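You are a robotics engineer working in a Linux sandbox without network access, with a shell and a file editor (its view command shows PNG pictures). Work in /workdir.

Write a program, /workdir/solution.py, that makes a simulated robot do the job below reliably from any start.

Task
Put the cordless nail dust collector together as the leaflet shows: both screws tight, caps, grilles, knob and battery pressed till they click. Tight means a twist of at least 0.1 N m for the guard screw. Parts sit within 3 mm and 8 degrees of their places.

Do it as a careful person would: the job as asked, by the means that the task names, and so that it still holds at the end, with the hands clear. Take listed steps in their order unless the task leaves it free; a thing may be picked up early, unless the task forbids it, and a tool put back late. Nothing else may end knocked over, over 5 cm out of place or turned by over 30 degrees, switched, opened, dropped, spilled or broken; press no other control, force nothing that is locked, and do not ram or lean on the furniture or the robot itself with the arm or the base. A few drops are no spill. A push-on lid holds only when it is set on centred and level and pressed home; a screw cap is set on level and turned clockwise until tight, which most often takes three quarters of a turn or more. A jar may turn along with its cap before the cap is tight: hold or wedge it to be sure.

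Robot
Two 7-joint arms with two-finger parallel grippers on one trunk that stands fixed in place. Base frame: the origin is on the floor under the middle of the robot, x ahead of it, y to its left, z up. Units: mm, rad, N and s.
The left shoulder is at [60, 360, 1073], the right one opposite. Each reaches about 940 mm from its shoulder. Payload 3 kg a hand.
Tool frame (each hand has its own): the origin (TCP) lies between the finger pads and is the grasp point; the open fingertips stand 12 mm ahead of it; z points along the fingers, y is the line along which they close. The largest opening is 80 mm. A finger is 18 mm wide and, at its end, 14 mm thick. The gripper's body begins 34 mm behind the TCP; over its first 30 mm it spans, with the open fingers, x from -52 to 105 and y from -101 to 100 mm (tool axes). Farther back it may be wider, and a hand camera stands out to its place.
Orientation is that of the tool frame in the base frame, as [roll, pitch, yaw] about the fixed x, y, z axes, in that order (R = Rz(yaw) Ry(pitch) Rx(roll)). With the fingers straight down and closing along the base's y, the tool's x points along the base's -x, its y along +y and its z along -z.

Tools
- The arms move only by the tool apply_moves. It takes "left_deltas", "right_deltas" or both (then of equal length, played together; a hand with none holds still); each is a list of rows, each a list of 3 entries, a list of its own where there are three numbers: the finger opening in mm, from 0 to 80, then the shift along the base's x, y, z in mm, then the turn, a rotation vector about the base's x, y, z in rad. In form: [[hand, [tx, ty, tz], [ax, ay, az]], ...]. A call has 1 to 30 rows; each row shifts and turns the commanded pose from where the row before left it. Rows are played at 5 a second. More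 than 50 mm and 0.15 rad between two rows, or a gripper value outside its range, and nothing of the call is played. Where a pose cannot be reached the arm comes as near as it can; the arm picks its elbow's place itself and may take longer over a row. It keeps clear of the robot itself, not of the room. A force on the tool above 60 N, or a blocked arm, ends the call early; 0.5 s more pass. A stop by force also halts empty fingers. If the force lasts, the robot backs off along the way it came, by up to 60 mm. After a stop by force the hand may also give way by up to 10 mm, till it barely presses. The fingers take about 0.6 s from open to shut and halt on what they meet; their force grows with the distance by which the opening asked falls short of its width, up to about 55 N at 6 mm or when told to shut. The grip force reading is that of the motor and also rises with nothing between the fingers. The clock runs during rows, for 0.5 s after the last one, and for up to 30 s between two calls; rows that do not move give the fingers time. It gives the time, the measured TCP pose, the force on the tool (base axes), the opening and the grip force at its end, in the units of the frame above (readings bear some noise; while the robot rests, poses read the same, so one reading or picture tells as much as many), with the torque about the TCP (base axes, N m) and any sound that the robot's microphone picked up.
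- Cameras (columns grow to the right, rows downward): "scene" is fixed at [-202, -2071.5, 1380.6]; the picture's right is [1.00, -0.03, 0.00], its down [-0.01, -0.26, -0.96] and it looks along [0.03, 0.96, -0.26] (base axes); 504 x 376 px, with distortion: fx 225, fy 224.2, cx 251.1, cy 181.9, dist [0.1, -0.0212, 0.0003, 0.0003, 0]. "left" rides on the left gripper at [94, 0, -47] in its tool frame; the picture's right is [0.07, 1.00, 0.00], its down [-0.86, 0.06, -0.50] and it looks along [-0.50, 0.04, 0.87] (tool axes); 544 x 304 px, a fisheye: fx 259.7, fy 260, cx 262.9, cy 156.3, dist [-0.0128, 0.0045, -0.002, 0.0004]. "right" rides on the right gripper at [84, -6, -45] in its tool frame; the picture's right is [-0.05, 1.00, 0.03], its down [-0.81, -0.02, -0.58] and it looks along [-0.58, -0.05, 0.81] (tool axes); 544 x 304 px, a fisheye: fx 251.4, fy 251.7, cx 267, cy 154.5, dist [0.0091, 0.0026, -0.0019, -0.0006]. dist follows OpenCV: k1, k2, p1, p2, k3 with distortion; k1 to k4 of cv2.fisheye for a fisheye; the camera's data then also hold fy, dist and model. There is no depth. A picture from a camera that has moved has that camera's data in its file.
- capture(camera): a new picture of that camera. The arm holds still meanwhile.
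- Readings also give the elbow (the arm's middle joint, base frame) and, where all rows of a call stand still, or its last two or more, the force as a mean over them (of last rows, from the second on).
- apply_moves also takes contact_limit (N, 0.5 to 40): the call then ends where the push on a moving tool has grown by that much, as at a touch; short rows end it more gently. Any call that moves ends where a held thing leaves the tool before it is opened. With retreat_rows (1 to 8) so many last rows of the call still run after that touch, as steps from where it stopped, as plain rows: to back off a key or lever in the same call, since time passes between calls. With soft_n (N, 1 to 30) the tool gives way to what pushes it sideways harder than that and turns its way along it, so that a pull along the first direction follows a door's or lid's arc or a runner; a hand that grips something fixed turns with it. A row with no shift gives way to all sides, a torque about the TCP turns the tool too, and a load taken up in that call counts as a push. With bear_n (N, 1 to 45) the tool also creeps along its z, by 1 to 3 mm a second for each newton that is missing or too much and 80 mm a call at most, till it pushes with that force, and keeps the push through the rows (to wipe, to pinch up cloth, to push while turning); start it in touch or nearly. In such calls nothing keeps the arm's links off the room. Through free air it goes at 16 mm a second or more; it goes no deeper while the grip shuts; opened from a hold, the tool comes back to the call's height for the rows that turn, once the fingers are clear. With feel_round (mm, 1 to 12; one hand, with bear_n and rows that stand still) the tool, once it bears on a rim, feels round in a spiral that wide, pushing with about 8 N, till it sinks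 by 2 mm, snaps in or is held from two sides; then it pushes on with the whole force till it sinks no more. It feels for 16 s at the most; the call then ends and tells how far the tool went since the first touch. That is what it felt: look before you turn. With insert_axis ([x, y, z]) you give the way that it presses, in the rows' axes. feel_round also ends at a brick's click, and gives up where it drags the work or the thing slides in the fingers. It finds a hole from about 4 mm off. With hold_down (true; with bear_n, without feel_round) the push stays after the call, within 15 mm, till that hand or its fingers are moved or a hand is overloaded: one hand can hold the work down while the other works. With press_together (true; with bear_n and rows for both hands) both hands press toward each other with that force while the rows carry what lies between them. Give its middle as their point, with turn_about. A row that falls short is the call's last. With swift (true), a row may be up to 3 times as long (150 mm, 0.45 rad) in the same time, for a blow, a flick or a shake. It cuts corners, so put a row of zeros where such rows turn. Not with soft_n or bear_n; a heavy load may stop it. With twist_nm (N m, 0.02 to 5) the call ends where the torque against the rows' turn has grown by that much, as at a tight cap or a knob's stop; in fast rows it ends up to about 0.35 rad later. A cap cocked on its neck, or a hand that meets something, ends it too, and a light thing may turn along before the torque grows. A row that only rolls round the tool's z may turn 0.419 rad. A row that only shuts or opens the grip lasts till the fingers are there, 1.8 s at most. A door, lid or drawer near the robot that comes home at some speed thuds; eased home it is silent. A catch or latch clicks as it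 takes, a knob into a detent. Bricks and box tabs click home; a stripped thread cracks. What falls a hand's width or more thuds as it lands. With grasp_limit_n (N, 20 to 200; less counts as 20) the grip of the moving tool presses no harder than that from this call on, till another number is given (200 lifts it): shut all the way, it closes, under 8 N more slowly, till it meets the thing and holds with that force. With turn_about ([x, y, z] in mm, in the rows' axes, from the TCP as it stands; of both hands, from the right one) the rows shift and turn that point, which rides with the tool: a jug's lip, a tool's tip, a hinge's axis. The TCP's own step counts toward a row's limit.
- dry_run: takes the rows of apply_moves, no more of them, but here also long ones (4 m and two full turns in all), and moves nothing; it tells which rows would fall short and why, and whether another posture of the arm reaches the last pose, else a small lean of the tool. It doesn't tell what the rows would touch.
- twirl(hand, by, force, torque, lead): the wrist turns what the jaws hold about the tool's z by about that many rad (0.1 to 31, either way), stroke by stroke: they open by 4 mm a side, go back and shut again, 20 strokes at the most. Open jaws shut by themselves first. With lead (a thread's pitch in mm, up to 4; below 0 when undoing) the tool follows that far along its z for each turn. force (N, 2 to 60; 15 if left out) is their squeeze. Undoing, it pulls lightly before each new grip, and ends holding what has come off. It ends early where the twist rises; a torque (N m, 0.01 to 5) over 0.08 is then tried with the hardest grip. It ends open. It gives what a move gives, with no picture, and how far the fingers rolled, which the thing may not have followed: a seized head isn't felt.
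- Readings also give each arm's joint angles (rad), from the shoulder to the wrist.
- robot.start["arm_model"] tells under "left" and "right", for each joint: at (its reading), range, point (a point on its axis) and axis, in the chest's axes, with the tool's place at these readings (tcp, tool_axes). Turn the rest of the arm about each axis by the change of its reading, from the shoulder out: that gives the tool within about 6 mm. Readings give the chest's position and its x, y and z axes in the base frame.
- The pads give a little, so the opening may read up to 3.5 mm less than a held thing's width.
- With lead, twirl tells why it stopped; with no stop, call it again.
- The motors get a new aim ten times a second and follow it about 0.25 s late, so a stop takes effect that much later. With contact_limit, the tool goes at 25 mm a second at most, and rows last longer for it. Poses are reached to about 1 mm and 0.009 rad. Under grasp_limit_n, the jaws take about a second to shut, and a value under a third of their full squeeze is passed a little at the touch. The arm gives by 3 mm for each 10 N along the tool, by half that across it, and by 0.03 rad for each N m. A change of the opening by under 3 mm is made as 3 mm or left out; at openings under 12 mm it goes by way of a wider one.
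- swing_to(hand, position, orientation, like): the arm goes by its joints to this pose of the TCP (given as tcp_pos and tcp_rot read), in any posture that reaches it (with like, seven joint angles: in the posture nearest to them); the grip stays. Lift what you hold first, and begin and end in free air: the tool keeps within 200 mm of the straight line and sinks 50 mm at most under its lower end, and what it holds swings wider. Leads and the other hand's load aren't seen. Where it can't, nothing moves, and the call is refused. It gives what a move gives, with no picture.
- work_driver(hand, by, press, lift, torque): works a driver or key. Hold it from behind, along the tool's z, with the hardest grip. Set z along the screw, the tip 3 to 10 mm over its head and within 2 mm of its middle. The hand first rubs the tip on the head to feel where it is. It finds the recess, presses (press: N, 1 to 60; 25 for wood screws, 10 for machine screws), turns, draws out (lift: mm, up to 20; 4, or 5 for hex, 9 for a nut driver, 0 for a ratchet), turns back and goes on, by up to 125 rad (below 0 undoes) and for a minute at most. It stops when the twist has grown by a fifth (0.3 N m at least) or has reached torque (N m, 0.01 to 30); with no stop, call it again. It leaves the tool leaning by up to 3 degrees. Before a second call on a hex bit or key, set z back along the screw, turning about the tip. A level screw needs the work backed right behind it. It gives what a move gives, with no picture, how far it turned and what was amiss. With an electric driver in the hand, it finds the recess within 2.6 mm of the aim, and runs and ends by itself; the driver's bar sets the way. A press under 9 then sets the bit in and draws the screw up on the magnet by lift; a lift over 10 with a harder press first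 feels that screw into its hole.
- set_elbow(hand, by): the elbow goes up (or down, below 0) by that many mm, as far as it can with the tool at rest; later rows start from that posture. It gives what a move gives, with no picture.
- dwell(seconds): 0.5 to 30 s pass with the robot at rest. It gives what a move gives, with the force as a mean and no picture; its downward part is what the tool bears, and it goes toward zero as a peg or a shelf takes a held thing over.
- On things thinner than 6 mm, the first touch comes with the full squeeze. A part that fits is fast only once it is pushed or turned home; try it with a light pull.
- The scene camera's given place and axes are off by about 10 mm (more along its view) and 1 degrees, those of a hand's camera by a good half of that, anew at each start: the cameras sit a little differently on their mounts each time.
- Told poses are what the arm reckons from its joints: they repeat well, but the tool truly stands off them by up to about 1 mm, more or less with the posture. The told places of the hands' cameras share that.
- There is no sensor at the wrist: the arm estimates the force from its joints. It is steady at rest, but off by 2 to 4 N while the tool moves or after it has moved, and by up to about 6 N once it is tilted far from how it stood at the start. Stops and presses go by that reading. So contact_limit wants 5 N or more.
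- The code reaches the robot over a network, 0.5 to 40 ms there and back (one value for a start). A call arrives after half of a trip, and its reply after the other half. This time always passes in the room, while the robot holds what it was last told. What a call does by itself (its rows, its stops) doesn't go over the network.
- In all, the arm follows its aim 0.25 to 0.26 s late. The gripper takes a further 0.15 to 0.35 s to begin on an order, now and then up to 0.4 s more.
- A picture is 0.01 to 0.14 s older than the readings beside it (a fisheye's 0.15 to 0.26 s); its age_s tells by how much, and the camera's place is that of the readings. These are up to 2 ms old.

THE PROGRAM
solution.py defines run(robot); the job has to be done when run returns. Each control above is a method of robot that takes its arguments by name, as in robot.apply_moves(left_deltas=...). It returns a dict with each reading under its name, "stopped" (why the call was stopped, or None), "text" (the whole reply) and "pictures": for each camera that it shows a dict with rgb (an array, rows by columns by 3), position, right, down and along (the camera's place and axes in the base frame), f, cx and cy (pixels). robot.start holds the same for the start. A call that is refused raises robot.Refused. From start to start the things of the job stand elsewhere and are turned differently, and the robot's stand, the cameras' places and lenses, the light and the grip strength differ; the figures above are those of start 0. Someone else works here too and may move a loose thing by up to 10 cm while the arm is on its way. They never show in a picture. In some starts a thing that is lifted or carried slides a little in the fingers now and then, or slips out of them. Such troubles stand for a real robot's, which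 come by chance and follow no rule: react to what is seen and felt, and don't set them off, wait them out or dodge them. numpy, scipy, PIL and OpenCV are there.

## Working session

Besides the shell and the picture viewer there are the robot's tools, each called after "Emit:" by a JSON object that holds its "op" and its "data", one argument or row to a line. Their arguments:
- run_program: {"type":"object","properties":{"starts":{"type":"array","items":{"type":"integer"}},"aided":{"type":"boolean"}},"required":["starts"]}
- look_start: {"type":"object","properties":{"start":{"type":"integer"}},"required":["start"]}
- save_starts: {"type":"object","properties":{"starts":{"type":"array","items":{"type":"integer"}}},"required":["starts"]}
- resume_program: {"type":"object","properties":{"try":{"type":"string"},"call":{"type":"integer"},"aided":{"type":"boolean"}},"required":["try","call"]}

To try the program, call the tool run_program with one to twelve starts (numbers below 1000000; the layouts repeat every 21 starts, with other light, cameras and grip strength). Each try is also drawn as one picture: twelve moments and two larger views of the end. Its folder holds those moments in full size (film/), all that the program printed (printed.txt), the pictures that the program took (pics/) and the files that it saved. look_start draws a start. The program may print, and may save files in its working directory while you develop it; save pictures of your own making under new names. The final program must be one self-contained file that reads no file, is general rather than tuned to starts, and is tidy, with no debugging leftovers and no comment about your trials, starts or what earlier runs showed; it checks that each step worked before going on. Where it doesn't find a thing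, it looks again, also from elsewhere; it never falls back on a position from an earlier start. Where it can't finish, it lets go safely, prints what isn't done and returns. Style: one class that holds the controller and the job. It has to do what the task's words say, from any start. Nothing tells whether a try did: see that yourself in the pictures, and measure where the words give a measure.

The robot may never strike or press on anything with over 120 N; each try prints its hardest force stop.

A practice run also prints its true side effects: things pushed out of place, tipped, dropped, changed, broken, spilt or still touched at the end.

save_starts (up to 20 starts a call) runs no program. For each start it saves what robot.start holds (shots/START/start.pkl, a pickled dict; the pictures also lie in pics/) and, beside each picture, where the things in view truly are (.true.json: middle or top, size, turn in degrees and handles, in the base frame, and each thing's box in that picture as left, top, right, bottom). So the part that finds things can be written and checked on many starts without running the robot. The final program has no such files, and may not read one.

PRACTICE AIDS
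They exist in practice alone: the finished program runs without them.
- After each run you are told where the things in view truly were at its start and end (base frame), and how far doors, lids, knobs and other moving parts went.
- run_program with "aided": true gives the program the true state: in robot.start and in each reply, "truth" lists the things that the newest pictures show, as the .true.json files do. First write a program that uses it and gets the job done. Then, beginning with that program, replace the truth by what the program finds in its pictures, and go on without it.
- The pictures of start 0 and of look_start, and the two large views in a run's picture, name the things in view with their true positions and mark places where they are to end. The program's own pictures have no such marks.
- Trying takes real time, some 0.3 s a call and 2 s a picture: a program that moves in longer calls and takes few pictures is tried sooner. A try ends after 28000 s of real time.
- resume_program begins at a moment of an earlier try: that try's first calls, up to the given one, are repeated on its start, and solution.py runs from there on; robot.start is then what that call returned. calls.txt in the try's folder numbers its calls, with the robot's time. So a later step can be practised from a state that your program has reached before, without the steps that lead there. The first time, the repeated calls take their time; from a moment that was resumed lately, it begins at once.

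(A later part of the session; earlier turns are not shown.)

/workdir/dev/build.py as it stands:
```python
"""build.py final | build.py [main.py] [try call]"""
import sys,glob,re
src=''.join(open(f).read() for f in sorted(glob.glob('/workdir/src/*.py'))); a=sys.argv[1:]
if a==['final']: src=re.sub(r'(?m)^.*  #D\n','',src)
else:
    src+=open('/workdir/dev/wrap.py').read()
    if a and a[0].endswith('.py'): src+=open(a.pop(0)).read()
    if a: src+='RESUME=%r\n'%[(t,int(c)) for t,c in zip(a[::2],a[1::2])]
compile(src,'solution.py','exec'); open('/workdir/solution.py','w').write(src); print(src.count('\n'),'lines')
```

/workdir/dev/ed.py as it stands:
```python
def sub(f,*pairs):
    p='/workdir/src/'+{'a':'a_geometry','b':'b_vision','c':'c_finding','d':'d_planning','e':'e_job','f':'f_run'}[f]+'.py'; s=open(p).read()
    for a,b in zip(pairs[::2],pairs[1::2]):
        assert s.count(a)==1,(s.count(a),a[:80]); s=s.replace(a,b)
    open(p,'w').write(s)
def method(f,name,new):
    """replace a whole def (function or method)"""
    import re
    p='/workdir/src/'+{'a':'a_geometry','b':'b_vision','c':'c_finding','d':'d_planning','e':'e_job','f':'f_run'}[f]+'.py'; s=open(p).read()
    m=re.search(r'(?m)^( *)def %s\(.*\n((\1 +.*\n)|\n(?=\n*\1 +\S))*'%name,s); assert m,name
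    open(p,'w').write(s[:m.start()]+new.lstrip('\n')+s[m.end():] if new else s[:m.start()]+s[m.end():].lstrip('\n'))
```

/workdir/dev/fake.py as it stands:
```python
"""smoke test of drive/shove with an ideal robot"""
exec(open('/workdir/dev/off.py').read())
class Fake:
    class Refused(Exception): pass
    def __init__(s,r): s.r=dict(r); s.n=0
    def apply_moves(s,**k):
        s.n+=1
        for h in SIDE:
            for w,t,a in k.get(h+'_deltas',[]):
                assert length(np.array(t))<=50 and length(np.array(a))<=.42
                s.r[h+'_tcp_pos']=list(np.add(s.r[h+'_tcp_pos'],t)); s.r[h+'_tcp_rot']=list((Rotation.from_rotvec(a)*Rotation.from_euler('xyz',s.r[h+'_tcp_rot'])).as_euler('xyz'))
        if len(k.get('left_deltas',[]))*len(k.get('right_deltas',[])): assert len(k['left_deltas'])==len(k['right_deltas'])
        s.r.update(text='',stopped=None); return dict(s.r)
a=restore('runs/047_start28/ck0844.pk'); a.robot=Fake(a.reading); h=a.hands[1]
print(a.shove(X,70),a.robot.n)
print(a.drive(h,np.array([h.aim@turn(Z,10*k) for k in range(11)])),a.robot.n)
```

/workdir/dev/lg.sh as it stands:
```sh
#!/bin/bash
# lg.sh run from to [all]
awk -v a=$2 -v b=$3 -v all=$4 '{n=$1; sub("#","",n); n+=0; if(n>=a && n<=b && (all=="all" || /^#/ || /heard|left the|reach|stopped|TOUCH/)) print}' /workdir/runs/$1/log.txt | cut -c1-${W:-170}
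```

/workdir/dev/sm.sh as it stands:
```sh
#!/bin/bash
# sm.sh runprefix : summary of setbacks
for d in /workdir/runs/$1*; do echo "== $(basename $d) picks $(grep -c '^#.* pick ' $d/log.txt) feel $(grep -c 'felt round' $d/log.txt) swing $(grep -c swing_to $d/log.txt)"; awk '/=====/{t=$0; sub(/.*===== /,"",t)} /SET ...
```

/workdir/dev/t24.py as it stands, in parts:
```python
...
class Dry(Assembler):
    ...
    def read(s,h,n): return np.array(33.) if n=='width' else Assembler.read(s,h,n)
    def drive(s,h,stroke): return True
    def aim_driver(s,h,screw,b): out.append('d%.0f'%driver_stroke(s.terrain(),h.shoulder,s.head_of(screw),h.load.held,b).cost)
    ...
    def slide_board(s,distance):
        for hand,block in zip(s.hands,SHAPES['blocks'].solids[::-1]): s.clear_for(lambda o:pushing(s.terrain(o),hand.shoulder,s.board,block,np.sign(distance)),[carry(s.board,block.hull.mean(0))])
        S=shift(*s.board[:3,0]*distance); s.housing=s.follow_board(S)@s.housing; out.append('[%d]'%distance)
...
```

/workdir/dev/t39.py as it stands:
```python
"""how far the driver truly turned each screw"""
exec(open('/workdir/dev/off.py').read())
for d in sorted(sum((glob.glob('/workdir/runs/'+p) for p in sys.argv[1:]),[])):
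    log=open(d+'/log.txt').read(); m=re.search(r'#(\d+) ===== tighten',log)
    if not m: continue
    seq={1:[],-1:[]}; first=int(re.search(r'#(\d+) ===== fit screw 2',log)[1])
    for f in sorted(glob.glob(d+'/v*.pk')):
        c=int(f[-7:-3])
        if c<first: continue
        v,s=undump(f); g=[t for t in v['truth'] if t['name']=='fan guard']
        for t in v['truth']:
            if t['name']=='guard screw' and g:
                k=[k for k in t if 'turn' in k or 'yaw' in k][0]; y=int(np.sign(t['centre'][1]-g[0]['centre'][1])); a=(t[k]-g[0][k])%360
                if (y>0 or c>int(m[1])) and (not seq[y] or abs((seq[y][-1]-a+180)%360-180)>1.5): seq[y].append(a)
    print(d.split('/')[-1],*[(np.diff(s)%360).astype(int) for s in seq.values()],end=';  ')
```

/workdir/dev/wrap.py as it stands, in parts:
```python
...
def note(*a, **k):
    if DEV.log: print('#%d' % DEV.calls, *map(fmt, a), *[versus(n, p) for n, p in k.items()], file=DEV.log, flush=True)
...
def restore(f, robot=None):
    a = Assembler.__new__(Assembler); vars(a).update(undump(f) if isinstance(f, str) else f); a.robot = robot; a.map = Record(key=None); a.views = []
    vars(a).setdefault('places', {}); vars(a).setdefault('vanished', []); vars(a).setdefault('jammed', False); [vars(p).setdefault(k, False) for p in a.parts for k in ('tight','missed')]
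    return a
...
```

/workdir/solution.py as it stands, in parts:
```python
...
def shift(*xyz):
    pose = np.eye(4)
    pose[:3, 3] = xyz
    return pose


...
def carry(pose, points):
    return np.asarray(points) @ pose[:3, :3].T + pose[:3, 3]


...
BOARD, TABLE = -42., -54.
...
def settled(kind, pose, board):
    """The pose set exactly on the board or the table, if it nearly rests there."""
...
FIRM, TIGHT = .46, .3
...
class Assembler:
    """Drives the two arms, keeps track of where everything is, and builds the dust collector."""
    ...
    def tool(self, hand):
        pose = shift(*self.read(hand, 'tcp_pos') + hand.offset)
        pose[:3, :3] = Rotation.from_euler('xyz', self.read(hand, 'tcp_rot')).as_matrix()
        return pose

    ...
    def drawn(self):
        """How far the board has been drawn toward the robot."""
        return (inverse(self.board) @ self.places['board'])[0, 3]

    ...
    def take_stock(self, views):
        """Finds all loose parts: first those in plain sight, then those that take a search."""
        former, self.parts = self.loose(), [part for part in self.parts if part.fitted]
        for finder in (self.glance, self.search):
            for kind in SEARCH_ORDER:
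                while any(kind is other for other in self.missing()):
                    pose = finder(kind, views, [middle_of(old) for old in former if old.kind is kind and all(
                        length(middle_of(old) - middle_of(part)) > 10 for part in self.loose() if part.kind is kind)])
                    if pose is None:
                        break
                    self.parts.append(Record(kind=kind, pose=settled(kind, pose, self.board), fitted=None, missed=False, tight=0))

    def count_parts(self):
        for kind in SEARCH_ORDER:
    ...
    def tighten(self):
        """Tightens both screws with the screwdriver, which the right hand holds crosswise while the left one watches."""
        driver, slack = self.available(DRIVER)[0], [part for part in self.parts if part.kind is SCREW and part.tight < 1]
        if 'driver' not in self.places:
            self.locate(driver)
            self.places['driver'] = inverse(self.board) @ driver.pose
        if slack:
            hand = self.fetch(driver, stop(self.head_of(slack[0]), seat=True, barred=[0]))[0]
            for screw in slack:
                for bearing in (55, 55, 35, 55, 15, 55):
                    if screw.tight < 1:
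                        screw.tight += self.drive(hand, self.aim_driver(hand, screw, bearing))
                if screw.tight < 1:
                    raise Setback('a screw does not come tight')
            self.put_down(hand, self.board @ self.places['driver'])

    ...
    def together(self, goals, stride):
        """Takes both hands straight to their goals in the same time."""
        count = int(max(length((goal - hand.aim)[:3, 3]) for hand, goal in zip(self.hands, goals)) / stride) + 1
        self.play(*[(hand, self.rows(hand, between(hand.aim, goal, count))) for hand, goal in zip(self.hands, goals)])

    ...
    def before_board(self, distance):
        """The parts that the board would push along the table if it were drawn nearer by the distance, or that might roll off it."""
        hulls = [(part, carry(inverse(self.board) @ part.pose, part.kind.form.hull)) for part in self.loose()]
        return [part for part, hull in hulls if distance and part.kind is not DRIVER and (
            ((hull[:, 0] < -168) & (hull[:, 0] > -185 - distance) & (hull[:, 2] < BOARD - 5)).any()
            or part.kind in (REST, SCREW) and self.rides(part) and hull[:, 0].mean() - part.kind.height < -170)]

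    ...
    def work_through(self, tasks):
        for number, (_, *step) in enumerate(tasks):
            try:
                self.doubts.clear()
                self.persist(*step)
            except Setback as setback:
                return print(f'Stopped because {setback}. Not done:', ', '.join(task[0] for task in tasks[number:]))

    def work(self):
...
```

```bash
cd /workdir && cat dev/t37.py | head -30; python3 dev/t37.py '060_*' 2>&1 | cut -c1-330; W=150 dev/lg.sh 060_start80 370 720 | cut -c1-150 | head -70
```

```text
import re,sys,glob
for d in sorted(sum((glob.glob('/workdir/runs/'+p) for p in sys.argv[1:]),[])):
    L=open(d+'/log.txt').read().split('\n'); print(d[-12:], ' '.join(l.split()[-1] for l in L if ' proud ' in l and not l.endswith(' 6')))
    zs=[]
    for l in L:
        m=re.match(r' +\d+ [lr] n1 \S+ \[ *(\S+) +(\S+) +([\d.]+) *\] F \[ *(\S+) +(\S+) +([-\d.]+) *\]',l)
        if m: zs.append(float(m[3]))
        if ' twists ' in l:
            t=l.split('[')[0].split()[2:]; z=zs[-len(t)-5:-5][3:]
            print('   ',l.split()[0],''.join('%x'%min(15,max(0,round((z[0]-v)*2)+1)) for v in z).ljust(22),l[l.find('net'):])
/060_start80 -0.19 0.11
    #419 1111111111143          net 0.10
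    #455 100111555568788        net 0.17
    #491 122222211122443        net 0.14
    #524 112222221111           net 0.19
    #562 11111111111133333      net 0.19
    #599 11115555555556777      net 0.03
    #672 11111122221111133      net 0.06
    #711 111111111111112344     net 0.08
    #749 111111111111111444     net 0.19
    #785 1111111111112344       net 0.15
    #821 111111122222122        net 0.10
    #859 101111111101111333     net 0.30
    #889 133333333              net 0.44
/060_start83 -0.27 0.13
    #651 11112333444444         net 0.42
    #689 111111113322222222     net 0.43
/060_start84 0.06 -0.04
    #443 111111113333333        net 0.35
    #485 122211122222222222223  net -0.14
    #527 111112222222221112222  net 0.02
    #563 1122221556688778       net 0.24
    #602 11112111111124444      net 0.14
    #641 111111222111113333     net 0.34
/060_start85 -0.25 -0.44
    #447 111113333333333        net 0.43
    #478 111111111              net 0.69
/060_start86 0.00 -0.10
    #449 1111333333333          net 0.41
    #482 111333333333           net 0.37
/060_start87 0.20 0.20
    #442 111111111111111333333  net 0.42
    #470 11111111               net 0.59
    #512 112266566666666656667  net 0.07
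    #548 1333322233332223       net 0.96
/060_start88 -0.01 -0.11
    #436 11110011113233333      net 0.20
    #473 11111112232577777      net 0.57
    #514 111111111122222555555  net -0.07
    #552 12221111112443333      net 0.19
    #592 1111111112211124334    net 0.33
/060_start89 0.02 0.01
    #495 111111111111122222222  net 0.11
    #532 1133333333444333       net 0.67
    #571 110111113333333333     net 0.49
  373 r n8 t743/1308 [ 664.8 -234.1  791.8] F [2. 1. 3.] M-0.04 w0.0/0 conta=6 TOUCH6
#373 proud 0.11
#373 ===== tighten the screws
#377 inspect 0.76 driver@[ 520. -411.  742.] err[-0.6  5.1 -2.7] t87/0
#381 inspect 0.77 driver@[ 520. -411.  742.] err[-0.6  5.2 -2.9] t87/0
#381 plan driver 1.09 right 0 direct <[ 527. -345.  749.] [-37.   4.] 84> <[ 666. -235.  948.] [36. 35.] 134>
#383 pick driver right <[ 527. -345.  749.] [-37.   4.] 84> 0.57 130 [-1.1  0.2 -0.7] driver@[ 520. -411.  743.] err[-0.6  5.2 -1.5] t88/0
#393 tip 0.70 [-1.7  2.6  0.1] [0.7 0.5 0. ] driver@[ 665. -232.  904.] err[-3.4  2.6  5.1] t1/87
#393 housing 5 0.75 [ 1.2  0.3 -0.2 -0.   0.1 -0.2] housing@[ 671. -140.  756.] err[-0.2  1.5  0. ] t0/0
  395 r n12 t800/1380 [ 668.1 -236.1  950.3] F [-0.  1.  0.] M-0.46 w32.6/31 conta=6 TOUCH9
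#419 twists -0.54 -0.54 -0.54 -0.54 -0.58 -0.49 -0.48 -0.34 -0.45 -0.45 -0.31 0.00 -0.19 -0.08 -0.07 -0.02 [-0.3  0.4  0.4  2.   0.9  1.  -2.1] free -
#427 tip 0.68 [ 1.2 -5.7  1. ] [-1.6 -0.4  1.9] driver@[ 666. -236.  904.] err[-2.8  0.6  5.4] t2/86
#427 housing 5 0.60 [-1.3 -2.1 -1.1 -0.1 -0.   0.4] housing@[ 669. -142.  755.] err[-1.7 -0.5 -0.9] t0/0
  429 r n12 t845/1460 [ 667.5 -236.6  952. ] F [-0.  2. -0.] M-0.46 w32.6/31 conta=6 TOUCH7
#455 twists -0.45 -0.44 -0.45 -0.45 -0.37 -0.37 -0.42 -0.22 -0.43 -0.35 -0.30 0.03 -0.30 -0.17 -0.12 -0.10 0.11 0.08 [-0.4  0.3  0.4  2.1  1.1  0.8 -2
#463 tip 0.72 [-0.1  0.2 -0.2] [ 0.3 -0.1 -0.9] driver@[ 664. -236.  904.] err[-3.7  1.1  4.8] t0/87
#463 housing 5 0.71 [ 1.1  1.1 -0.6 -0.   0.  -0.4] housing@[ 670. -141.  756.] err[-0.6  0.5 -0.4] t0/0
  465 r n12 t893/1544 [ 668.6 -234.9  950. ] F [-0.  1. -1.] M-0.50 w32.3/31 conta=6 TOUCH9
#491 twists -0.57 -0.57 -0.57 -0.57 -0.50 -0.41 -0.44 -0.31 -0.27 -0.16 -0.12 -0.24 -0.19 -0.28 -0.31 0.00 -0.05 0.22 [-0.4  0.3  0.5  2.1  1.1  0.8 -
#499 tip 0.68 [ 0.8 -1.2  0.6] [-0.1 -0.1 -0. ] driver@[ 666. -235.  904.] err[-3.3  1.4  5. ] t0/86
#499 housing 5 0.64 [-0.1 -0.1 -0.8 -0.1 -0.1  0.3] housing@[ 670. -141.  755.] err[-0.6  0.4 -0.6] t0/0
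  501 r n12 t942/1635 [ 668.8 -235.1  949.8] F [-2.  2. -1.] M-0.50 w32.3/31 conta=6 TOUCH8
#524 twists -0.47 -0.46 -0.48 -0.48 -0.66 -0.63 -0.57 -0.56 -0.19 -0.35 -0.32 -0.32 -0.15 -0.03 0.01 [-0.4  0.4  0.5  1.9  0.9  1.  -2.1] free -0.24 n
#532 tip 0.67 [ 0.6 -1.4  0. ] [-0.4 -0.2  0. ] driver@[ 666. -235.  903.] err[-2.7  1.3  5.1] t0/86
#532 housing 5 0.62 [-0.3 -0.3 -1.  -0.1 -0.1  0.1] housing@[ 670. -141.  755.] err[-0.9  0.1 -0.8] t0/0
  534 r n12 t988/1724 [ 667.4 -234.1  949.7] F [-1.  2. -0.] M-0.36 w32.3/31 conta=6 TOUCH8
#562 twists -0.34 -0.34 -0.34 -0.33 -0.80 -0.46 -0.48 -0.39 -0.60 -0.31 -0.52 -0.22 -0.16 -0.24 -0.27 -0.25 -0.28 0.03 -0.01 0.20 [-0.4  0.3  0.6  2.1
#570 tip 0.65 [ 0.4 -1.5  0.5] [-0.9 -0.4  0. ] driver@[ 665. -234.  904.] err[-2.6  1.2  5.1] t1/86
#570 housing 5 0.58 [-1.2  0.2 -1.4 -0.1 -0.1  0. ] housing@[ 669. -141.  755.] err[-2.1  0.4 -1.2] t0/0
  572 r n12 t1038/1819 [ 667.5 -234.6  951.5] F [-2.  1.  1.] M-0.43 w32.3/31 conta=6 TOUCH6
#599 twists -0.44 -0.44 -0.45 -0.45 -0.54 -0.35 -0.31 -0.31 -0.32 -0.53 -0.19 -0.38 -0.20 -0.13 0.03 -0.10 -0.23 -0.25 0.02 0.39 [-0.5  0.3  0.6  2.2 
#600 SETBACK a screw does not come tight
#626 housing 5 0.71 [ 1.5  0.4 -0.3 -0.1  0.  -0.3] housing@[ 670. -140.  756.] err[-0.6  0.6 -0.1] t0/0
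#626 board board@[ 665.1 -139.4  731.7] t0
#626 find driver 0.64 0.64 0.28 driver@[ 523. -414.  740.] err[-0.2  3.  -5. ] t86/0
#626 find rest 0.97 0.97 0.53 rest@[620. 125. 747.] err[-0.3  0.1 -0.7] t2/2
#626 find battery 0.80 0.80 battery@[ 631. -428.  740.] err[-0.2  0.7 -0.3] t91/90
#626 find filter 0.83 0.83 0.76 0.76 filter@[ 714. -354.  740.] err[-0.8  0.3 -0.2] t1/0
#626 find filter 0.76 0.76 0.35 filter@[ 711. -474.  740.] err[-1.1  0.9 -0. ] t1/0
#626 find grille 0.80 0.79 0.73 0.73 grille@[ 686. -573.  735.] err[0.1 0.1 0.1] t0/0
#626 find grille 0.73 0.73 0.21 grille@[ 588. -555.  735.] err[-0.2  0.   0.1] t0/0
#626 find knob 0.77 0.77 0.33 0.27 0.25 knob@[ 572. -384.  737.] err[-0.3 -0.  -0.7] t0/0
#631 inspect 0.75 driver@[ 522. -412.  742.] err[-0.8  4.5 -2.6] t87/0
#631 plan driver 1.68 right 1 direct <[ 531. -341.  749.] [-37.   4.] 83> <[ 667. -236.  954.] [36. 35.] 134>
#633 pick driver right <[ 531. -341.  749.] [-37.   4.] 83> 0.57 126 [-0.5  0.3 -0.5] driver@[ 522. -412.  743.] err[-0.8  4.5 -1.5] t88/0
#643 tip 0.66 [-2.3  2.9  0.3] [ 0.5  0.3 -0. ] driver@[ 664. -232.  904.] err[-4.1  3.9  4.3] t1/87
#643 housing 5 0.71 [-0.1  1.  -0.1 -0.   0.1 -0.1] housing@[ 670. -139.  756.] err[-0.6  1.7  0.1] t0/0
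  645 r n12 t1195/2059 [ 668.8 -236.4  956.7] F [-1.  2.  0.] M-0.38 w32.5/31 conta=6 TOUCH9
#672 twists -0.39 -0.39 -0.39 -0.39 -0.37 -0.61 -0.47 -0.42 -0.27 -0.34 -0.32 -0.17 -0.33 -0.31 -0.23 -0.03 -0.12 -0.03 0.02 0.05 [-0.7  0.3  0.8  2.2
#680 tip 0.72 [-1.2 -1.1  1. ] [-0.   0.6  0. ] driver@[ 665. -234.  904.] err[-3.   2.8  4.4] t1/88
#680 housing 5 0.71 [ 0.  -1.2 -0.5 -0.1 -0.   0.1] housing@[ 670. -140.  756.] err[-0.7  0.5 -0.3] t0/0
  682 r n12 t1245/2144 [ 668.5 -236.2  956.5] F [-1.  3.  2.] M-0.27 w32.3/31 conta=6 TOUCH8
#711 twists -0.41 -0.41 -0.42 -0.42 -0.50 -0.27 -0.42 -0.43 -0.58 -0.21 -0.43 -0.52 -0.25 -0.19 -0.21 -0.15 -0.19 -0.22 0.10 -0.17 0.27 [-0.7  0.3  0.
#719 tip 0.68 [-0.6  1.1  0.5] [ 1.   0.7 -0.9] driver@[ 666. -235.  904.] err[-2.2  1.7  5. ] t1/87
#719 housing 5 0.72 [ 0.6  0.4 -0.3 -0.  -0.   0. ] housing@[ 671. -140.  756.] err[-0.1  0.8 -0.1] t0/0
```

```bash
cd /workdir && W=150 dev/lg.sh 060_start83 185 201 all | cut -c1-150 | head -50
```

```text
  185 r n7 t465/787 [ 542.5 -483.7  753.3] F [ 0. -1.  2.] M-0.04 w25.1/0 conta=8 
  186 r n2 t467/788 [ 542.3 -483.8  753.2] F [ 0. -1.  2.] M-0.02 w15.2/60 grasp=200 
  187 r n3 t468/790 [ 542.2 -483.4  776.5] F [ 1.  0. -0.] M0.04 w15.2/60 
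  188 r n30 t474/798 [ 666.2 -106.3  820.1] F [0. 0. 0.] M0.05 w15.2/60 
  189 r n1 t475/799 [ 666.2 -106.2  820.1] F [1. 0. 0.] M0.06 w15.2/60 
#190 held 0.80 17 [-0.6  0.  -0.1] [ 0.3 -0.4 -0.3] cap@[666. -98. 809.] err[-0.3  0.7 -0.3] t1/3
#190 housing 5 0.70 [-0.2 -0.2 -0.2 -0.   0.  -0.1] housing@[658. -58. 764.] err[ 0.5 -0.1 -0.3] t0/0
  191 r n4 t477/801 [ 665.  -106.5  795.8] F [ 0. -1.  2.] M-0.02 w15.2/60 
#192   slid? 0.45 0.44 [-0.4  0.1  0.4  0.  -2.1 -0. ]
#192 held 0.45 35 [-0.1  0.  -0. ] [ 0.1 -0.5 -0.1] cap@[664. -99. 784.] err[-0.6  1.3 -0.6] t1/2
#192 housing 5 0.70 [-0.  -0.  -0.1 -0.   0.  -0. ] housing@[658. -58. 764.] err[ 0.5 -0.2 -0.3] t0/0
  193 r n2 t478/804 [ 665.8 -106.3  792.9] F [-0. -1.  2.] M0.05 w15.2/60 
  194 r n5 t480/807 [ 665.3 -106.2  784.8] F [-1.  1.  6.] M0.10 w15.2/60 conta=7 
#194 lowered [0.  0.3 0.6] of 5.50
  195 r n1 t481/809 [ 665.5 -106.1  784.5] F [-1.  2. 13.] M0.08 w15.2/60 
  196 r n1 t481/811 [ 665.5 -106.   784.4] F [-2. -0. 18.] M0.07 w15.2/60 
  197 r n1 t482/814 [ 665.5 -105.9  784.9] F [-1. -0.  4.] M0.00 w15.2/60 
#197 pushed [0.2 0.6 0.7]
  198 r n2 t483/815 [ 665.5 -106.5  784.8] F [0. 0. 1.] M0.03 w23.2/0 
  199 r n2 t484/816 [ 665.6 -107.   807.8] F [0. 0. 1.] M0.01 w23.2/0 
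#200 housing 5 0.31 [-1.9  4.   0.3 -0.  -0.   0.1] housing@[655. -54. 764.] err[-1.6  3.7  0.1] t0/0
#200 housing 36 0.31 [-9.5  5.8  0.  -0.  -0.  -1.6] housing@[648. -53. 764.] err[-9.2  5.1 -0.1] t0/0
#200 housing 105 0.28 [-0.9 -0.9  0.2 -0.  -0.   0.3] housing@[657. -59. 764.] err[-0.3 -1.1  0.1] t0/0
#200 SETBACK the housing is not where it was
  201 r n20 t494/829 [ 580.5 -423.7  934.6] F [ 2.  2. -0.] M0.03 w79.7/0 
```

```bash
cd /workdir && grep -n -A24 "def drive" src/e_job.py | cut -c1-200 && grep -n -A17 "def shove" src/e_job.py | cut -c1-200 && cat dev/m_only.py dev/m_three.py
```

```text
740:    def drive(self, hand, stroke):
741-        """Sets the screwdriver into the screw, makes the stroke and turns back.
742-
743-        Tells 1 if the screw came up firm, and one half if it only was stiff at the end of the stroke.
744-        """
745-        self.move(hand, shift(0, 0, 14) @ stroke[0])
746-        self.lower(hand, 22, stride=2, limit=6)
747-        self.press(hand, 12, stroke[0][2, 3] - 8, ease=False)
748-        pressed, passed = shift(*(hand.aim - stroke[0])[:3, 3]), [stroke[0]]
749-        torques = [self.torque_at(hand, hand.aim) for _ in range(4)]
750-        for tool in (tool for ends in itertools.pairwise(stroke) for tool in steps(*ends)):
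751-            torques.append(self.torque_at(hand, pressed @ tool))
752-            passed.append(tool)
753-            firm = np.mean(torques[-3:]) - np.convolve(torques[-18:], [.25] * 4, 'valid').min() > FIRM
754-            if firm or self.reading['stopped']:
755-                break
756-        self.torque_at(hand, pressed @ steps(passed[-1], passed[-2], swing=3)[0])
757-        self.lift(hand, 14)
758-        free = [self.torque_at(hand, shift(0, 0, 4) @ hand.aim) for _ in range(4)]
759-        note('twists', ' '.join('%.2f' % t for t in torques), self.read(hand, 'joint angles'), 'free %.2f' % np.mean(free), 'net %.2f' % (np.mean(torques[-3:]) - np.mean(free)))  #D
760-        self.move(hand, *shift(0, 0, 24) @ passed[::-1])
761-        return (1 if firm else .5) * (np.mean(torques[-3:]) - np.mean(free) > TIGHT)
762-
763-    def tighten(self):
764-        """Tightens both screws with the screwdriver, which the right hand holds crosswise while the left one watches."""
806:    def shove(self, direction, distance):
807-        """Pushes with both hands, stopping short of a hard push. Tells how far they got.
808-
809-        An arm that pushes outward also bears down, so that push is aimed a little upward. A pull begins with
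810-        one long stride, which takes along whatever teeters on the back edge before it falls.
811-        """
812-        starts, outward, aimed, gone, pushes = [hand.aim for hand in self.hands], direction[0] > 0, 0, 0, [0]
813-        while gone < distance - 1 and min(pushes[-4:]) < 48 and aimed < distance + 30:
814-            aimed += min(min((54 - pushes[-1]) / 4, 7) if aimed or outward else 55, distance + 2 - gone)
815-            self.together(shift(*aimed * direction + .25 * pushes[-1] * outward * Z) @ starts, 12)
816-            gone = np.mean([(self.tool(hand) - start)[:3, 3] @ direction for hand, start in zip(self.hands, starts)])
817-            pushes.append(max(length(self.read(hand, 'ft_force') - hand.unloaded) for hand in self.hands))
818-            if self.reading['stopped']:
819-                break
820-        return gone
821-
822-    def slide_board(self, distance):
823-        """Pushes the board away from the robot, or toward it, by its two blocks."""
exec(open('/workdir/dev/m_three.py').read())
_w=Assembler.work_through
def _wt(self,tasks): return _w(self,[t for t in tasks if any(k in t[0] for k in ONLY+['find the','hand away'])])
Assembler.work_through=_wt
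ONLY=['rest']
ATTEMPTS=3
class Halt(Exception): pass
_persist=Assembler.persist
def _p(self,*a):
    try: return _persist(self,*a)
    except Setback as e: print('HALT',e); checkpoint(self,'halt'); raise Halt()
Assembler.persist=_p
def MAIN(a):
    with suppress(Halt):
        if DEV.calls and globals().get('LOOK'): a.look_again()
        a.work()
```

```bash
cd /workdir && python3 - <<'E'
exec(open('/workdir/dev/ed.py').read())
sub('e', '''    def drive(self, hand, stroke):
''','''    def drive(self, hand, screw, stroke):
''','''        Tells 1 if the screw came up firm, and one half if it only was stiff at the end of the stroke.
''','''        The screw is tight once it comes up firm, or is stiff at the end of two strokes. The torque reading
        drifts with the arm's posture; where the drift made the screw seem firm, the next stroke goes further.
''',"'valid').min() > FIRM\n","'valid').min() > FIRM + screw.drift\n",
'''        return (1 if firm else .5) * (np.mean(torques[-3:]) - np.mean(free) > TIGHT)
''','''        if np.mean(torques[-3:]) - np.mean(free) > TIGHT:
            screw.tight += 1 if firm else .5
        elif firm:
            screw.drift = min(screw.drift + .13, .4)
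''',"screw.tight += self.drive(hand, self.aim_driver(hand, screw, bearing))","self.drive(hand, screw, self.aim_driver(hand, screw, bearing))",
"""                    self.parts.append(Record(kind=kind, pose=settled(kind, pose, self.board), fitted=None, missed=False, tight=0))
""","""                    self.parts.append(Record(kind=kind, pose=settled(kind, pose, self.board),
                                             fitted=None, missed=False, tight=0, drift=0))
""",
'''        An arm that pushes outward also bears down, so that push is aimed a little upward. A pull begins with
        one long stride, which takes along whatever teeters on the back edge before it falls.
''','''        An arm that pushes outward also bears down, so that push is aimed upward unless the fingers are riding up.
        A pull begins with one long stride, which takes along whatever teeters on the back edge before it falls.
''','''            self.together(shift(*aimed * direction + .25 * pushes[-1] * outward * Z) @ starts, 12)
''','''            self.together([shift(*aimed * direction + max(.25 * pushes[-1] - (self.tool(hand) - start)[2, 3], 0) * outward * Z) @ start
                           for hand, start in zip(self.hands, starts)], 12)
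            note('shove', *[x for hand, start in zip(self.hands, starts) for x in ((self.tool(hand) - start)[[0, 2], 3], (self.read(hand, 'ft_force') - hand.unloaded).round())])  #D
''')
E
sed -i "s/for k in ('tight','missed')/for k in ('tight','missed','drift')/" dev/wrap.py
sed -i "s/def drive(s,h,stroke): return True/def drive(s,h,screw,stroke): screw.tight=1/" dev/t24.py
sed -i "s/print(a.drive(h,np/print(a.drive(h,Record(tight=0,drift=0),np/" dev/fake.py
cat > dev/m_mix.py <<'E'
exec(open('/workdir/dev/m_three.py').read())
N=int(os.getcwd().split('start')[-1].split('/')[0])
_w=Assembler.work_through
def MAIN(a):
    with suppress(Halt):
        if N in (80,84,88):
            Assembler.work_through=lambda s,tasks:_w(s,[t for t in tasks if not any(k in t[0] for k in ('fan','cap','filter','grille','battery','knob','rest'))])
            return a.work()
        a.work_through([('s',a.survey),('c',a.count_parts),('d',a.draw_board)])
        for k in range(3):
            d=128-a.drawn()
            if d>15:
                for p in a.before_board(d): a.work_through([('aside',a.set_aside,p,carry(a.board,(-90,310,BOARD)))])
                a.work_through([('draw',lambda:a.slide_board(a.drawn()-128))])
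            a.work_through([('back',a.push_board_back)])
        a.work_through([('away',a.park,h) for h in a.hands])
E
python3 dev/fake.py && python3 dev/t24.py 1 | cut -c1-200 && python3 dev/build.py dev/m_mix.py && tail -22 solution.py | head -8
```

```text
69.82058750000016 10
None 43
1 24s scrL10(0,0)> [-90] scrR12(0,0)> d1 d2 filR5(10,10)> batR10(0,0)> batR6(45,45)> [89]
2170 lines
    else: a = Assembler(Proxy(robot))
    try: MAIN(a)
    except Exception: print(traceback.format_exc()[-600:]); note(traceback.format_exc())
    print('sim %.0f real %.0f cpu %.0f calls %d rss %d' % (DEV.sim, time.time() - DEV.t0, time.process_time(), DEV.calls, __import__('resource').getrusage(0).ru_maxrss // 1024))
RESUME = None
def MAIN(a): a.work()
exec(open('/workdir/dev/m_three.py').read())
N=int(os.getcwd().split('start')[-1].split('/')[0])
```

Emit:
{"op": "run_program", "data": {
  "starts": [80,84,88,83,28,62],
  "aided": true
}}

```text
start 80: the program ran to its end; ended at 848 s after 440 calls; force stops 0; side effects: none; picture: runs/061_start80/film.png
truly, at the start (base frame, mm): fan guard middle [867.0, 241.0, 742.0], turned 106.0 degrees; fan wheel middle [754.0, 279.0, 739.0], turned 116.0 degrees; filter cartridge middle [784.0, -362.0, 740.0], turned 165.0 degrees; fan wheel middle [826.0, 51.0, 739.0], turned -95.0 degrees; filter cartridge middle [780.0, -482.0, 740.0], turned -135.0 degrees; wrist rest middle [689.0, 117.0, 748.0], turned -145.0 degrees; hub cap middle [595.0, -55.0, 735.0], turned -76.0 degrees; guard screw middle [583.0, -253.0, 734.0], turned 133.0 degrees; filter grille middle [755.0, -581.0, 735.0], turned -62.0 degrees; hub cap middle [592.0, -146.0, 735.0], turned -131.0 degrees; guard screw middle [701.0, -496.0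, 734.0], turned 130.0 degrees; filter grille middle [656.0, -562.0, 735.0], turned -111.0 degrees; speed knob middle [641.0, -391.0, 738.0], turned 117.0 degrees; battery pack middle [700.0, -436.0, 740.0], turned 53.0 degrees; cross screwdriver middle [590.0, -423.0, 745.0], turned -96.0 degrees; dust collector housing middle [740.0, -147.0, 756.0], turned -96.0 degrees
truly, at the end (base frame, mm): fan guard middle [745.0, -149.0, 784.0], turned 84.0 degrees; fan wheel middle [753.0, 279.0, 739.0], turned 116.0 degrees; filter cartridge middle [782.0, -362.0, 740.0], turned 165.0 degrees; fan wheel middle [825.0, 51.0, 739.0], turned -95.0 degrees; filter cartridge middle [779.0, -482.0, 740.0], turned -135.0 degrees; wrist rest middle [688.0, 117.0, 748.0], turned -145.0 degrees; hub cap middle [594.0, -54.0, 735.0], turned -76.0 degrees; guard screw middle [735.0, -242.0, 772.0], turned -93.0 degrees; filter grille middle [753.0, -581.0, 735.0], turned -62.0 degrees; hub cap middle [591.0, -146.0, 735.0], turned -131.0 degrees; guard screw middle [754.0, -55.0, 772.0], turned 88.0 degrees; filter grille middle [655.0, -562.0, 735.0], turned -111.0 degrees; speed knob middle [640.0, -391.0, 738.0], turned 117.0 degrees; battery pack middle [699.0, -436.0, 740.0], turned 52.0 degrees; cross screwdriver middle [591.0, -423.0, 745.0], turned -97.0 degrees
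sim 848 real 1621 cpu 183 calls 440 rss 328

start 84: the program ran to its end; ended at 908 s after 471 calls; force stops 0; side effects: none; picture: runs/061_start84/film.png
truly, at the start (base frame, mm): fan guard middle [845.0, 90.0, 743.0], turned -101.0 degrees; fan wheel middle [699.0, 218.0, 740.0], turned 81.0 degrees; filter cartridge middle [784.0, -404.0, 741.0], turned -28.0 degrees; fan wheel middle [740.0, 46.0, 740.0], turned 20.0 degrees; filter cartridge middle [692.0, -511.0, 741.0], turned 131.0 degrees; wrist rest middle [567.0, 172.0, 736.0], turned -102.0 degrees; hub cap middle [604.0, 52.0, 736.0], turned 11.0 degrees; filter grille middle [790.0, -662.0, 735.0], turned -99.0 degrees; hub cap middle [590.0, -63.0, 736.0], turned 50.0 degrees; guard screw middle [776.0, -599.0, 735.0], turned -29.0 degrees; filter grille middle [693.0, -635.0, 736.0], turned -125.0 degrees; speed knob middle [760.0, -548.0, 739.0], turned 26.0 degrees; battery pack middle [573.0, -247.0, 741.0], turned 74.0 degrees; cross screwdriver middle [589.0, -491.0, 746.0], turned -94.0 degrees; dust collector housing middle [730.0, -211.0, 757.0], turned -94.0 degrees; dust collector board middle [725.0, -210.0, 733.0], turned -94.0 degrees
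truly, at the end (base frame, mm): fan guard middle [735.0, -211.0, 785.0], turned 86.0 degrees; fan wheel middle [699.0, 218.0, 740.0], turned 81.0 degrees; filter cartridge middle [785.0, -404.0, 741.0], turned -28.0 degrees; fan wheel middle [811.0, -502.0, 740.0], turned -12.0 degrees; filter cartridge middle [720.0, -476.0, 741.0], turned 131.0 degrees; wrist rest middle [567.0, 172.0, 736.0], turned -102.0 degrees; hub cap middle [604.0, 52.0, 736.0], turned 11.0 degrees; guard screw middle [741.0, -118.0, 773.0], turned 55.0 degrees; filter grille middle [790.0, -663.0, 734.0], turned -98.0 degrees; hub cap middle [590.0, -63.0, 736.0], turned 50.0 degrees; guard screw middle [727.0, -305.0, 773.0], turned -153.0 degrees; filter grille middle [693.0, -635.0, 736.0], turned -125.0 degrees; speed knob middle [760.0, -548.0, 739.0], turned 26.0 degrees; battery pack middle [573.0, -247.0, 741.0], turned 74.0 degrees; cross screwdriver middle [589.0, -492.0, 746.0], turned -94.0 degrees; dust collector housing middle [729.0, -211.0, 757.0], turned -94.0 degrees
sim 908 real 1771 cpu 158 calls 471 rss 322

start 88: the program ran to its end; ended at 881 s after 487 calls; force stops 0; side effects: none; picture: runs/061_start88/film.png
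truly, at the start (base frame, mm): fan guard middle [859.0, 193.0, 751.0], turned -69.0 degrees; fan wheel middle [659.0, 290.0, 748.0], turned 146.0 degrees; filter cartridge middle [841.0, -332.0, 749.0], turned 27.0 degrees; fan wheel middle [577.0, 27.0, 748.0], turned -9.0 degrees; filter cartridge middle [821.0, -425.0, 749.0], turned 81.0 degrees; wrist rest middle [583.0, 198.0, 756.0], turned 80.0 degrees; hub cap middle [575.0, -86.0, 744.0], turned -113.0 degrees; guard screw middle [676.0, -452.0, 744.0], turned -76.0 degrees; filter grille middle [839.0, -522.0, 745.0], turned 163.0 degrees; hub cap middle [728.0, 240.0, 744.0], turned 120.0 degrees; guard screw middle [673.0, -415.0, 744.0], turned -62.0 degrees; filter grille middle [647.0, -557.0, 745.0], turned 18.0 degrees; speed knob middle [882.0, -39.0, 747.0], turned 137.0 degrees; battery pack middle [726.0, -435.0, 749.0], turned -102.0 degrees; dust collector housing middle [733.0, -132.0, 766.0], turned -92.0 degrees; dust collector board middle [728.0, -132.0, 741.0], turned -92.0 degrees
truly, at the end (base frame, mm): fan guard middle [739.0, -133.0, 793.0], turned -92.0 degrees; fan wheel middle [657.0, 290.0, 748.0], turned 147.0 degrees; filter cartridge middle [844.0, -330.0, 749.0], turned 28.0 degrees; fan wheel middle [577.0, 26.0, 748.0], turned -8.0 degrees; filter cartridge middle [824.0, -424.0, 749.0], turned 82.0 degrees; wrist rest middle [742.0, 92.0, 756.0], turned 28.0 degrees; hub cap middle [576.0, -87.0, 744.0], turned -112.0 degrees; guard screw middle [736.0, -227.0, 782.0], turned -96.0 degrees; filter grille middle [843.0, -521.0, 745.0], turned 164.0 degrees; hub cap middle [726.0, 241.0, 744.0], turned 120.0 degrees; guard screw middle [741.0, -39.0, 782.0], turned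 44.0 degrees; filter grille middle [651.0, -558.0, 745.0], turned 18.0 degrees; speed knob middle [882.0, -38.0, 747.0], turned 138.0 degrees; battery pack middle [729.0, -435.0, 749.0], turned -102.0 degrees; cross screwdriver middle [609.0, -420.0, 755.0], turned -92.0 degrees
sim 881 real 1738 cpu 149 calls 487 rss 323

start 83: the program ran to its end; ended at 487 s after 209 calls; force stops 1, the hardest at 68 N; side effects: none; picture: runs/061_start83/film.png
truly, at the start (base frame, mm): fan guard middle [846.0, 268.0, 749.0], turned -95.0 degrees; fan wheel middle [721.0, 360.0, 746.0], turned 143.0 degrees; filter cartridge middle [861.0, -244.0, 747.0], turned -84.0 degrees; fan wheel middle [672.0, 190.0, 746.0], turned 52.0 degrees; filter cartridge middle [847.0, -346.0, 747.0], turned 42.0 degrees; wrist rest middle [609.0, 49.0, 754.0], turned 86.0 degrees; hub cap middle [560.0, 42.0, 730.0], turned -137.0 degrees; filter grille middle [832.0, -479.0, 743.0], turned 142.0 degrees; hub cap middle [531.0, 248.0, 730.0], turned 80.0 degrees; guard screw middle [551.0, -28.0, 729.0], turned -169.0 degrees; filter grille middle [728.0, -453.0, 743.0], turned 162.0 degrees; speed knob middle [876.0, -120.0, 745.0], turned -24.0 degrees; battery pack middle [736.0, -344.0, 747.0], turned -78.0 degrees; dust collector housing middle [746.0, -53.0, 764.0], turned -87.0 degrees; dust collector board middle [741.0, -53.0, 739.0], turned -87.0 degrees; cross screwdriver middle [642.0, -349.0, 752.0], turned -87.0 degrees
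truly, at the end (base frame, mm): fan guard middle [847.0, 268.0, 749.0], turned -95.0 degrees; fan wheel middle [723.0, 360.0, 746.0], turned 143.0 degrees; filter cartridge middle [861.0, -244.0, 747.0], turned -84.0 degrees; fan wheel middle [673.0, 191.0, 746.0], turned 51.0 degrees; filter cartridge middle [847.0, -346.0, 747.0], turned 42.0 degrees; wrist rest middle [619.0, 50.0, 753.0], turned 86.0 degrees; hub cap middle [684.0, -387.0, 742.0], turned 17.0 degrees; guard screw middle [869.0, -32.0, 741.0], turned -114.0 degrees; filter grille middle [833.0, -478.0, 743.0], turned 142.0 degrees; hub cap middle [622.0, -462.0, 745.0], turned 167.0 degrees; guard screw middle [782.0, 340.0, 741.0], turned -28.0 degrees; filter grille middle [728.0, -452.0, 743.0], turned 161.0 degrees; speed knob middle [876.0, -120.0, 745.0], turned -24.0 degrees; battery pack middle [736.0, -343.0, 747.0], turned -78.0 degrees; dust collector housing middle [746.0, -52.0, 764.0], turned -87.0 degrees; dust collector board middle [741.0, -53.0, 739.0], turned -87.0 degrees
sim 487 real 871 cpu 155 calls 209 rss 319

start 28: the program ran to its end; ended at 438 s after 201 calls; force stops 0; side effects: none; picture: runs/061_start28/film.png
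truly, at the start (base frame, mm): fan guard middle [829.0, 283.0, 742.0], turned 128.0 degrees; fan wheel middle [688.0, 317.0, 739.0], turned -173.0 degrees; filter cartridge middle [838.0, -253.0, 740.0], turned -109.0 degrees; fan wheel middle [707.0, 224.0, 739.0], turned 7.0 degrees; filter cartridge middle [812.0, -385.0, 740.0], turned -34.0 degrees; wrist rest middle [552.0, 250.0, 741.0], turned 102.0 degrees; hub cap middle [599.0, -27.0, 735.0], turned -106.0 degrees; guard screw middle [587.0, -90.0, 734.0], turned 50.0 degrees; filter grille middle [813.0, -481.0, 735.0], turned -85.0 degrees; hub cap middle [702.0, 88.0, 735.0], turned 120.0 degrees; filter grille middle [692.0, -457.0, 735.0], turned -8.0 degrees; speed knob middle [641.0, -392.0, 738.0], turned 106.0 degrees; battery pack middle [584.0, -210.0, 740.0], turned -180.0 degrees; cross screwdriver middle [602.0, -369.0, 745.0], turned -90.0 degrees; dust collector housing middle [723.0, -80.0, 756.0], turned -90.0 degrees; dust collector board middle [718.0, -80.0, 732.0], turned -90.0 degrees
truly, at the end (base frame, mm): fan guard middle [838.0, 278.0, 742.0], turned 127.0 degrees; fan wheel middle [697.0, 316.0, 739.0], turned -174.0 degrees; filter cartridge middle [835.0, -257.0, 740.0], turned -110.0 degrees; fan wheel middle [714.0, 222.0, 739.0], turned 6.0 degrees; filter cartridge middle [808.0, -389.0, 740.0], turned -35.0 degrees; wrist rest middle [790.0, 125.0, 746.0], turned -16.0 degrees; hub cap middle [601.0, -27.0, 735.0], turned -107.0 degrees; guard screw middle [587.0, -90.0, 734.0], turned 49.0 degrees; filter grille middle [806.0, -485.0, 735.0], turned -86.0 degrees; hub cap middle [706.0, 86.0, 735.0], turned 119.0 degrees; guard screw middle [859.0, -125.0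, 734.0], turned -78.0 degrees; filter grille middle [686.0, -458.0, 735.0], turned -9.0 degrees; speed knob middle [637.0, -393.0, 738.0], turned 105.0 degrees; battery pack middle [582.0, -210.0, 740.0], turned 179.0 degrees; dust collector housing middle [724.0, -82.0, 756.0], turned -91.0 degrees; dust collector board middle [719.0, -82.0, 732.0], turned -91.0 degrees
sim 438 real 811 cpu 155 calls 201 rss 323

start 62: the program ran to its end; ended at 362 s after 161 calls; force stops 0; side effects: none; picture: runs/061_start62/film.png
truly, at the start (base frame, mm): fan guard middle [846.0, 268.0, 749.0], turned -95.0 degrees; fan wheel middle [722.0, 360.0, 746.0], turned 143.0 degrees; filter cartridge middle [861.0, -244.0, 747.0], turned -84.0 degrees; fan wheel middle [672.0, 190.0, 746.0], turned 52.0 degrees; filter cartridge middle [847.0, -347.0, 747.0], turned 42.0 degrees; wrist rest middle [609.0, 49.0, 754.0], turned 86.0 degrees; hub cap middle [560.0, 42.0, 730.0], turned -137.0 degrees; filter grille middle [832.0, -479.0, 743.0], turned 142.0 degrees; hub cap middle [532.0, 247.0, 730.0], turned 78.0 degrees; guard screw middle [550.0, -44.0, 729.0], turned -96.0 degrees; filter grille middle [727.0, -453.0, 743.0], turned 162.0 degrees; speed knob middle [876.0, -121.0, 745.0], turned -24.0 degrees; battery pack middle [736.0, -344.0, 747.0], turned -78.0 degrees; dust collector housing middle [746.0, -53.0, 764.0], turned -87.0 degrees; dust collector board middle [741.0, -53.0, 739.0], turned -87.0 degrees; cross screwdriver middle [642.0, -349.0, 752.0], turned -87.0 degrees
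truly, at the end (base frame, mm): fan guard middle [847.0, 269.0, 749.0], turned -95.0 degrees; fan wheel middle [722.0, 360.0, 746.0], turned 143.0 degrees; filter cartridge middle [862.0, -244.0, 747.0], turned -84.0 degrees; fan wheel middle [673.0, 190.0, 746.0], turned 52.0 degrees; filter cartridge middle [848.0, -346.0, 747.0], turned 42.0 degrees; wrist rest middle [610.0, 50.0, 754.0], turned 86.0 degrees; hub cap middle [686.0, -385.0, 742.0], turned -70.0 degrees; filter grille middle [833.0, -478.0, 743.0], turned 142.0 degrees; hub cap middle [623.0, -479.0, 742.0], turned 142.0 degrees; guard screw middle [621.0, -94.0, 741.0], turned 146.0 degrees; filter grille middle [729.0, -452.0, 743.0], turned 162.0 degrees; speed knob middle [877.0, -120.0, 745.0], turned -24.0 degrees; battery pack middle [737.0, -343.0, 747.0], turned -78.0 degrees; dust collector housing middle [747.0, -52.0, 764.0], turned -87.0 degrees; dust collector board middle [742.0, -53.0, 739.0], turned -87.0 degrees; cross screwdriver middle [643.0, -349.0, 752.0], turned -87.0 degrees
sim 362 real 710 cpu 102 calls 161 rss 335
```

```bash
cd /workdir; python3 dev/build.py final >/dev/null; dev/sm.sh 061; python3 dev/t37.py '061_start8[048]' | cut -c1-100; python3 dev/t39.py '061_start8[048]'; echo; grep -n "passed its limit" runs/061_start83/log.txt | cut -c1-200; n=$(grep -n "passed its limit" runs/061_start83/log.txt | cut -d: -f1); sed -n "$((n-44)),$((n+3))p" runs/061_start83/log.txt | grep -E "shove|=====" | cut -c1-120
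```

```text
== 061_start28 picks 1 feel 0 swing 0
[back] #127 SETBACK the board does not slide
== 061_start62 picks 3 feel 0 swing 1
== 061_start80 picks 5 feel 0 swing 0
== 061_start83 picks 3 feel 0 swing 0
[back] #151 SETBACK the board does not slide
== 061_start84 picks 8 feel 1 swing 0
== 061_start88 picks 6 feel 0 swing 0
/061_start80 0.13 0.03
    #333 1111114444444          net 0.25
    #369 111122212244444        net 0.34
    #405 11224455455555         net 0.36
/061_start84 0.04 0.04
    #359 11111111112333444443   net 0.19
    #386 111111                 net 0.75
    #422 11111113333333         net 0.21
    #460 111111111113333333     net 0.57
/061_start88 0.01 0.01
    #343 11111100133333333      net 0.38
    #381 11121111112333333      net 0.21
    #421 1111111111111133333    net 0.27
    #449 1111111                net 0.66
061_start80 [325] [340 348];  061_start84 [338 340] [329 341];  061_start88 [343 349 332] [334];  
178:  144 l n1 t344/672 [518.9 172.4 755.6] F [-6.  4.  8.] M0.12 w4.0/0 |stopped in row 1 (left hand): the force on the tool passed its limit at 68 N (the readings are from after the stop); the comma
#114 ===== draw
#120 shove [-21.9   1.3] [15.  1. -3.] [-22.5   1.4] [18.  0. -5.]
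#121 shove [-28.4   1.4] [13. -0. -0.] [-27.1   1.8] [19. -0. -4.]
#128 ===== back
#134 shove [ 7.2 -0.1] [-0. -1.  1.] [6.5 0.4] [-1. -0.  0.]
#135 shove [8.6 0.4] [-16.  -0.   5.] [7.9 0.3] [-17.  -0.   5.]
#136 shove [14.9  1.4] [-14.  -3.  -1.] [15.6  1. ] [-14.   0.  -1.]
#137 shove [22.9  1.5] [-12.  -2.   1.] [23.1  1.6] [-9.  0. -0.]
#138 shove [23.1  1.4] [-30.  -1.   9.] [23.5  1.7] [-31.  -2.  10.]
#139 shove [34.7  3.3] [-11.  -2.  -1.] [34.3  3.3] [-13.  -1.  -5.]
#140 shove [35.   1.6] [-33.   0.  15.] [34.4  1.6] [-38.  -2.  13.]
#141 shove [45.9  4. ] [-12.  -5.  -3.] [45.6  5. ] [-10.   1.  -8.]
#142 shove [45.8  1.9] [-32.  -2.  12.] [45.7  5. ] [-39.  -2.  21.]
#143 shove [54.8  5.6] [-9. -2. -4.] [53.5  5. ] [-20.  -1.   4.]
#144 shove [55.1  3.3] [-6.  4.  8.] [53.5  5.1] [-8. -0.  4.]
```

```bash
cd /workdir && grep -E "shove|=====|slid " runs/061_start28/log.txt | awk -F'[# ]' '$2>=98 && $2<=128' | cut -c1-120; echo; for r in 043_start20 045_start3 046_start42 047_start28 047_start27; do echo $r; sed -n '/===== push the board back/,$p' runs/$r/log.txt | grep -E "conta=(3|4)" | head -3 | cut -c1-170; done
```

```text
#99 shove [ 6.3 -0.5] [-0.  0. -2.] [6.7 0. ] [-1. -0. -1.]
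#100 shove [8.5 0.6] [-15.  -1.   3.] [8.3 0.3] [-11.  -0.  -0.]
#101 shove [8.6 0.7] [-29.  -0.   2.] [8.4 0.4] [-28.  -2.   1.]
#102 shove [19.9  1.5] [-16.   0.  -7.] [19.   1.7] [-16.   0. -10.]
#103 shove [20.   1.5] [-34.  -0.   5.] [19.1  1.7] [-39.  -1.   8.]
#104 shove [29.6  2.4] [-18.  -1.  -9.] [29.7  3.1] [-17.   1.  -5.]
#105 shove [29.7  2.4] [-38.   1.   9.] [29.8  3.1] [-39.   1.  14.]
#106 shove [39.1  3. ] [-18.   1.  -8.] [38.1  3.6] [-22.   1.  -2.]
#107 shove [39.2  3. ] [-41.   4.  12.] [38.2  3.6] [-46.   1.  18.]
#108 shove [39.3  3.1] [-39.   2.  -4.] [38.3  3.7] [-43.   3.   2.]
#109 shove [39.4  3.1] [-47.   3.   2.] [38.4  3.7] [-51.   0.   9.]
#110 shove [50.7  3.4] [-18.  -1. -10.] [49.8  4.1] [-21.   1.  -6.]
#111 shove [50.8  3.4] [-40.   4.  14.] [49.9  4.1] [-47.   1.  19.]
#112 shove [51.   3.5] [-36.   2.  -2.] [50.   4.2] [-41.   1.   2.]
#113 shove [51.1  3.5] [-47.   2.   6.] [50.1  4.2] [-51.  -0.  11.]
#114 shove [64.   4.7] [-15.   0.  -9.] [61.6  5.1] [-22.   2.  -2.]
#115 shove [64.1  4.7] [-39.   6.  20.] [61.7  5.1] [-48.   1.  25.]
#116 shove [64.2  4.8] [-32.   3.  -1.] [61.8  5.1] [-40.   2.   5.]
#117 shove [64.3  4.8] [-42.   5.  11.] [61.9  5.1] [-53.   2.  15.]
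#118 shove [64.4  4.8] [-39.   3.   1.] [62.   5.2] [-48.   2.   7.]
#119 shove [64.5  4.8] [-43.   4.   7.] [62.1  5.2] [-51.   2.  11.]
#120 shove [64.5  4.9] [-45.   5.   6.] [62.1  5.2] [-50.   2.   9.]
#127 slid 56.31

043_start20
  718 l n30 t1341/2124 [595.3 247.5 752.9] F [-4.  4.  4.] M0.04 w0.0/41 conta=40 
045_start3
  776 l n25 t1424/2340 [594.6 165.4 754.9] F [-13.   0.   6.] M-0.21 w0.0/27 conta=40 
046_start42
047_start28
  849 l n19 t1637/2898 [527.  230.2 745.3] F [-6.  1.  3.] M-0.10 w0.0/35 conta=40 TOUCH8
  850 l n17 t1639/2905 [527.  229.9 744.8] F [-5.  2.  1.] M-0.09 w0.0/35 conta=40 TOUCH6
  883 l n19 t1724/3002 [527.2 230.6 744.9] F [-4.  1.  2.] M0.02 w0.0/39 conta=40 TOUCH8
047_start27
  739 l n30 t1393/2441 [590.4 182.6 755.1] F [-3.  1. -2.] M-0.25 w0.0/41 conta=40 
```

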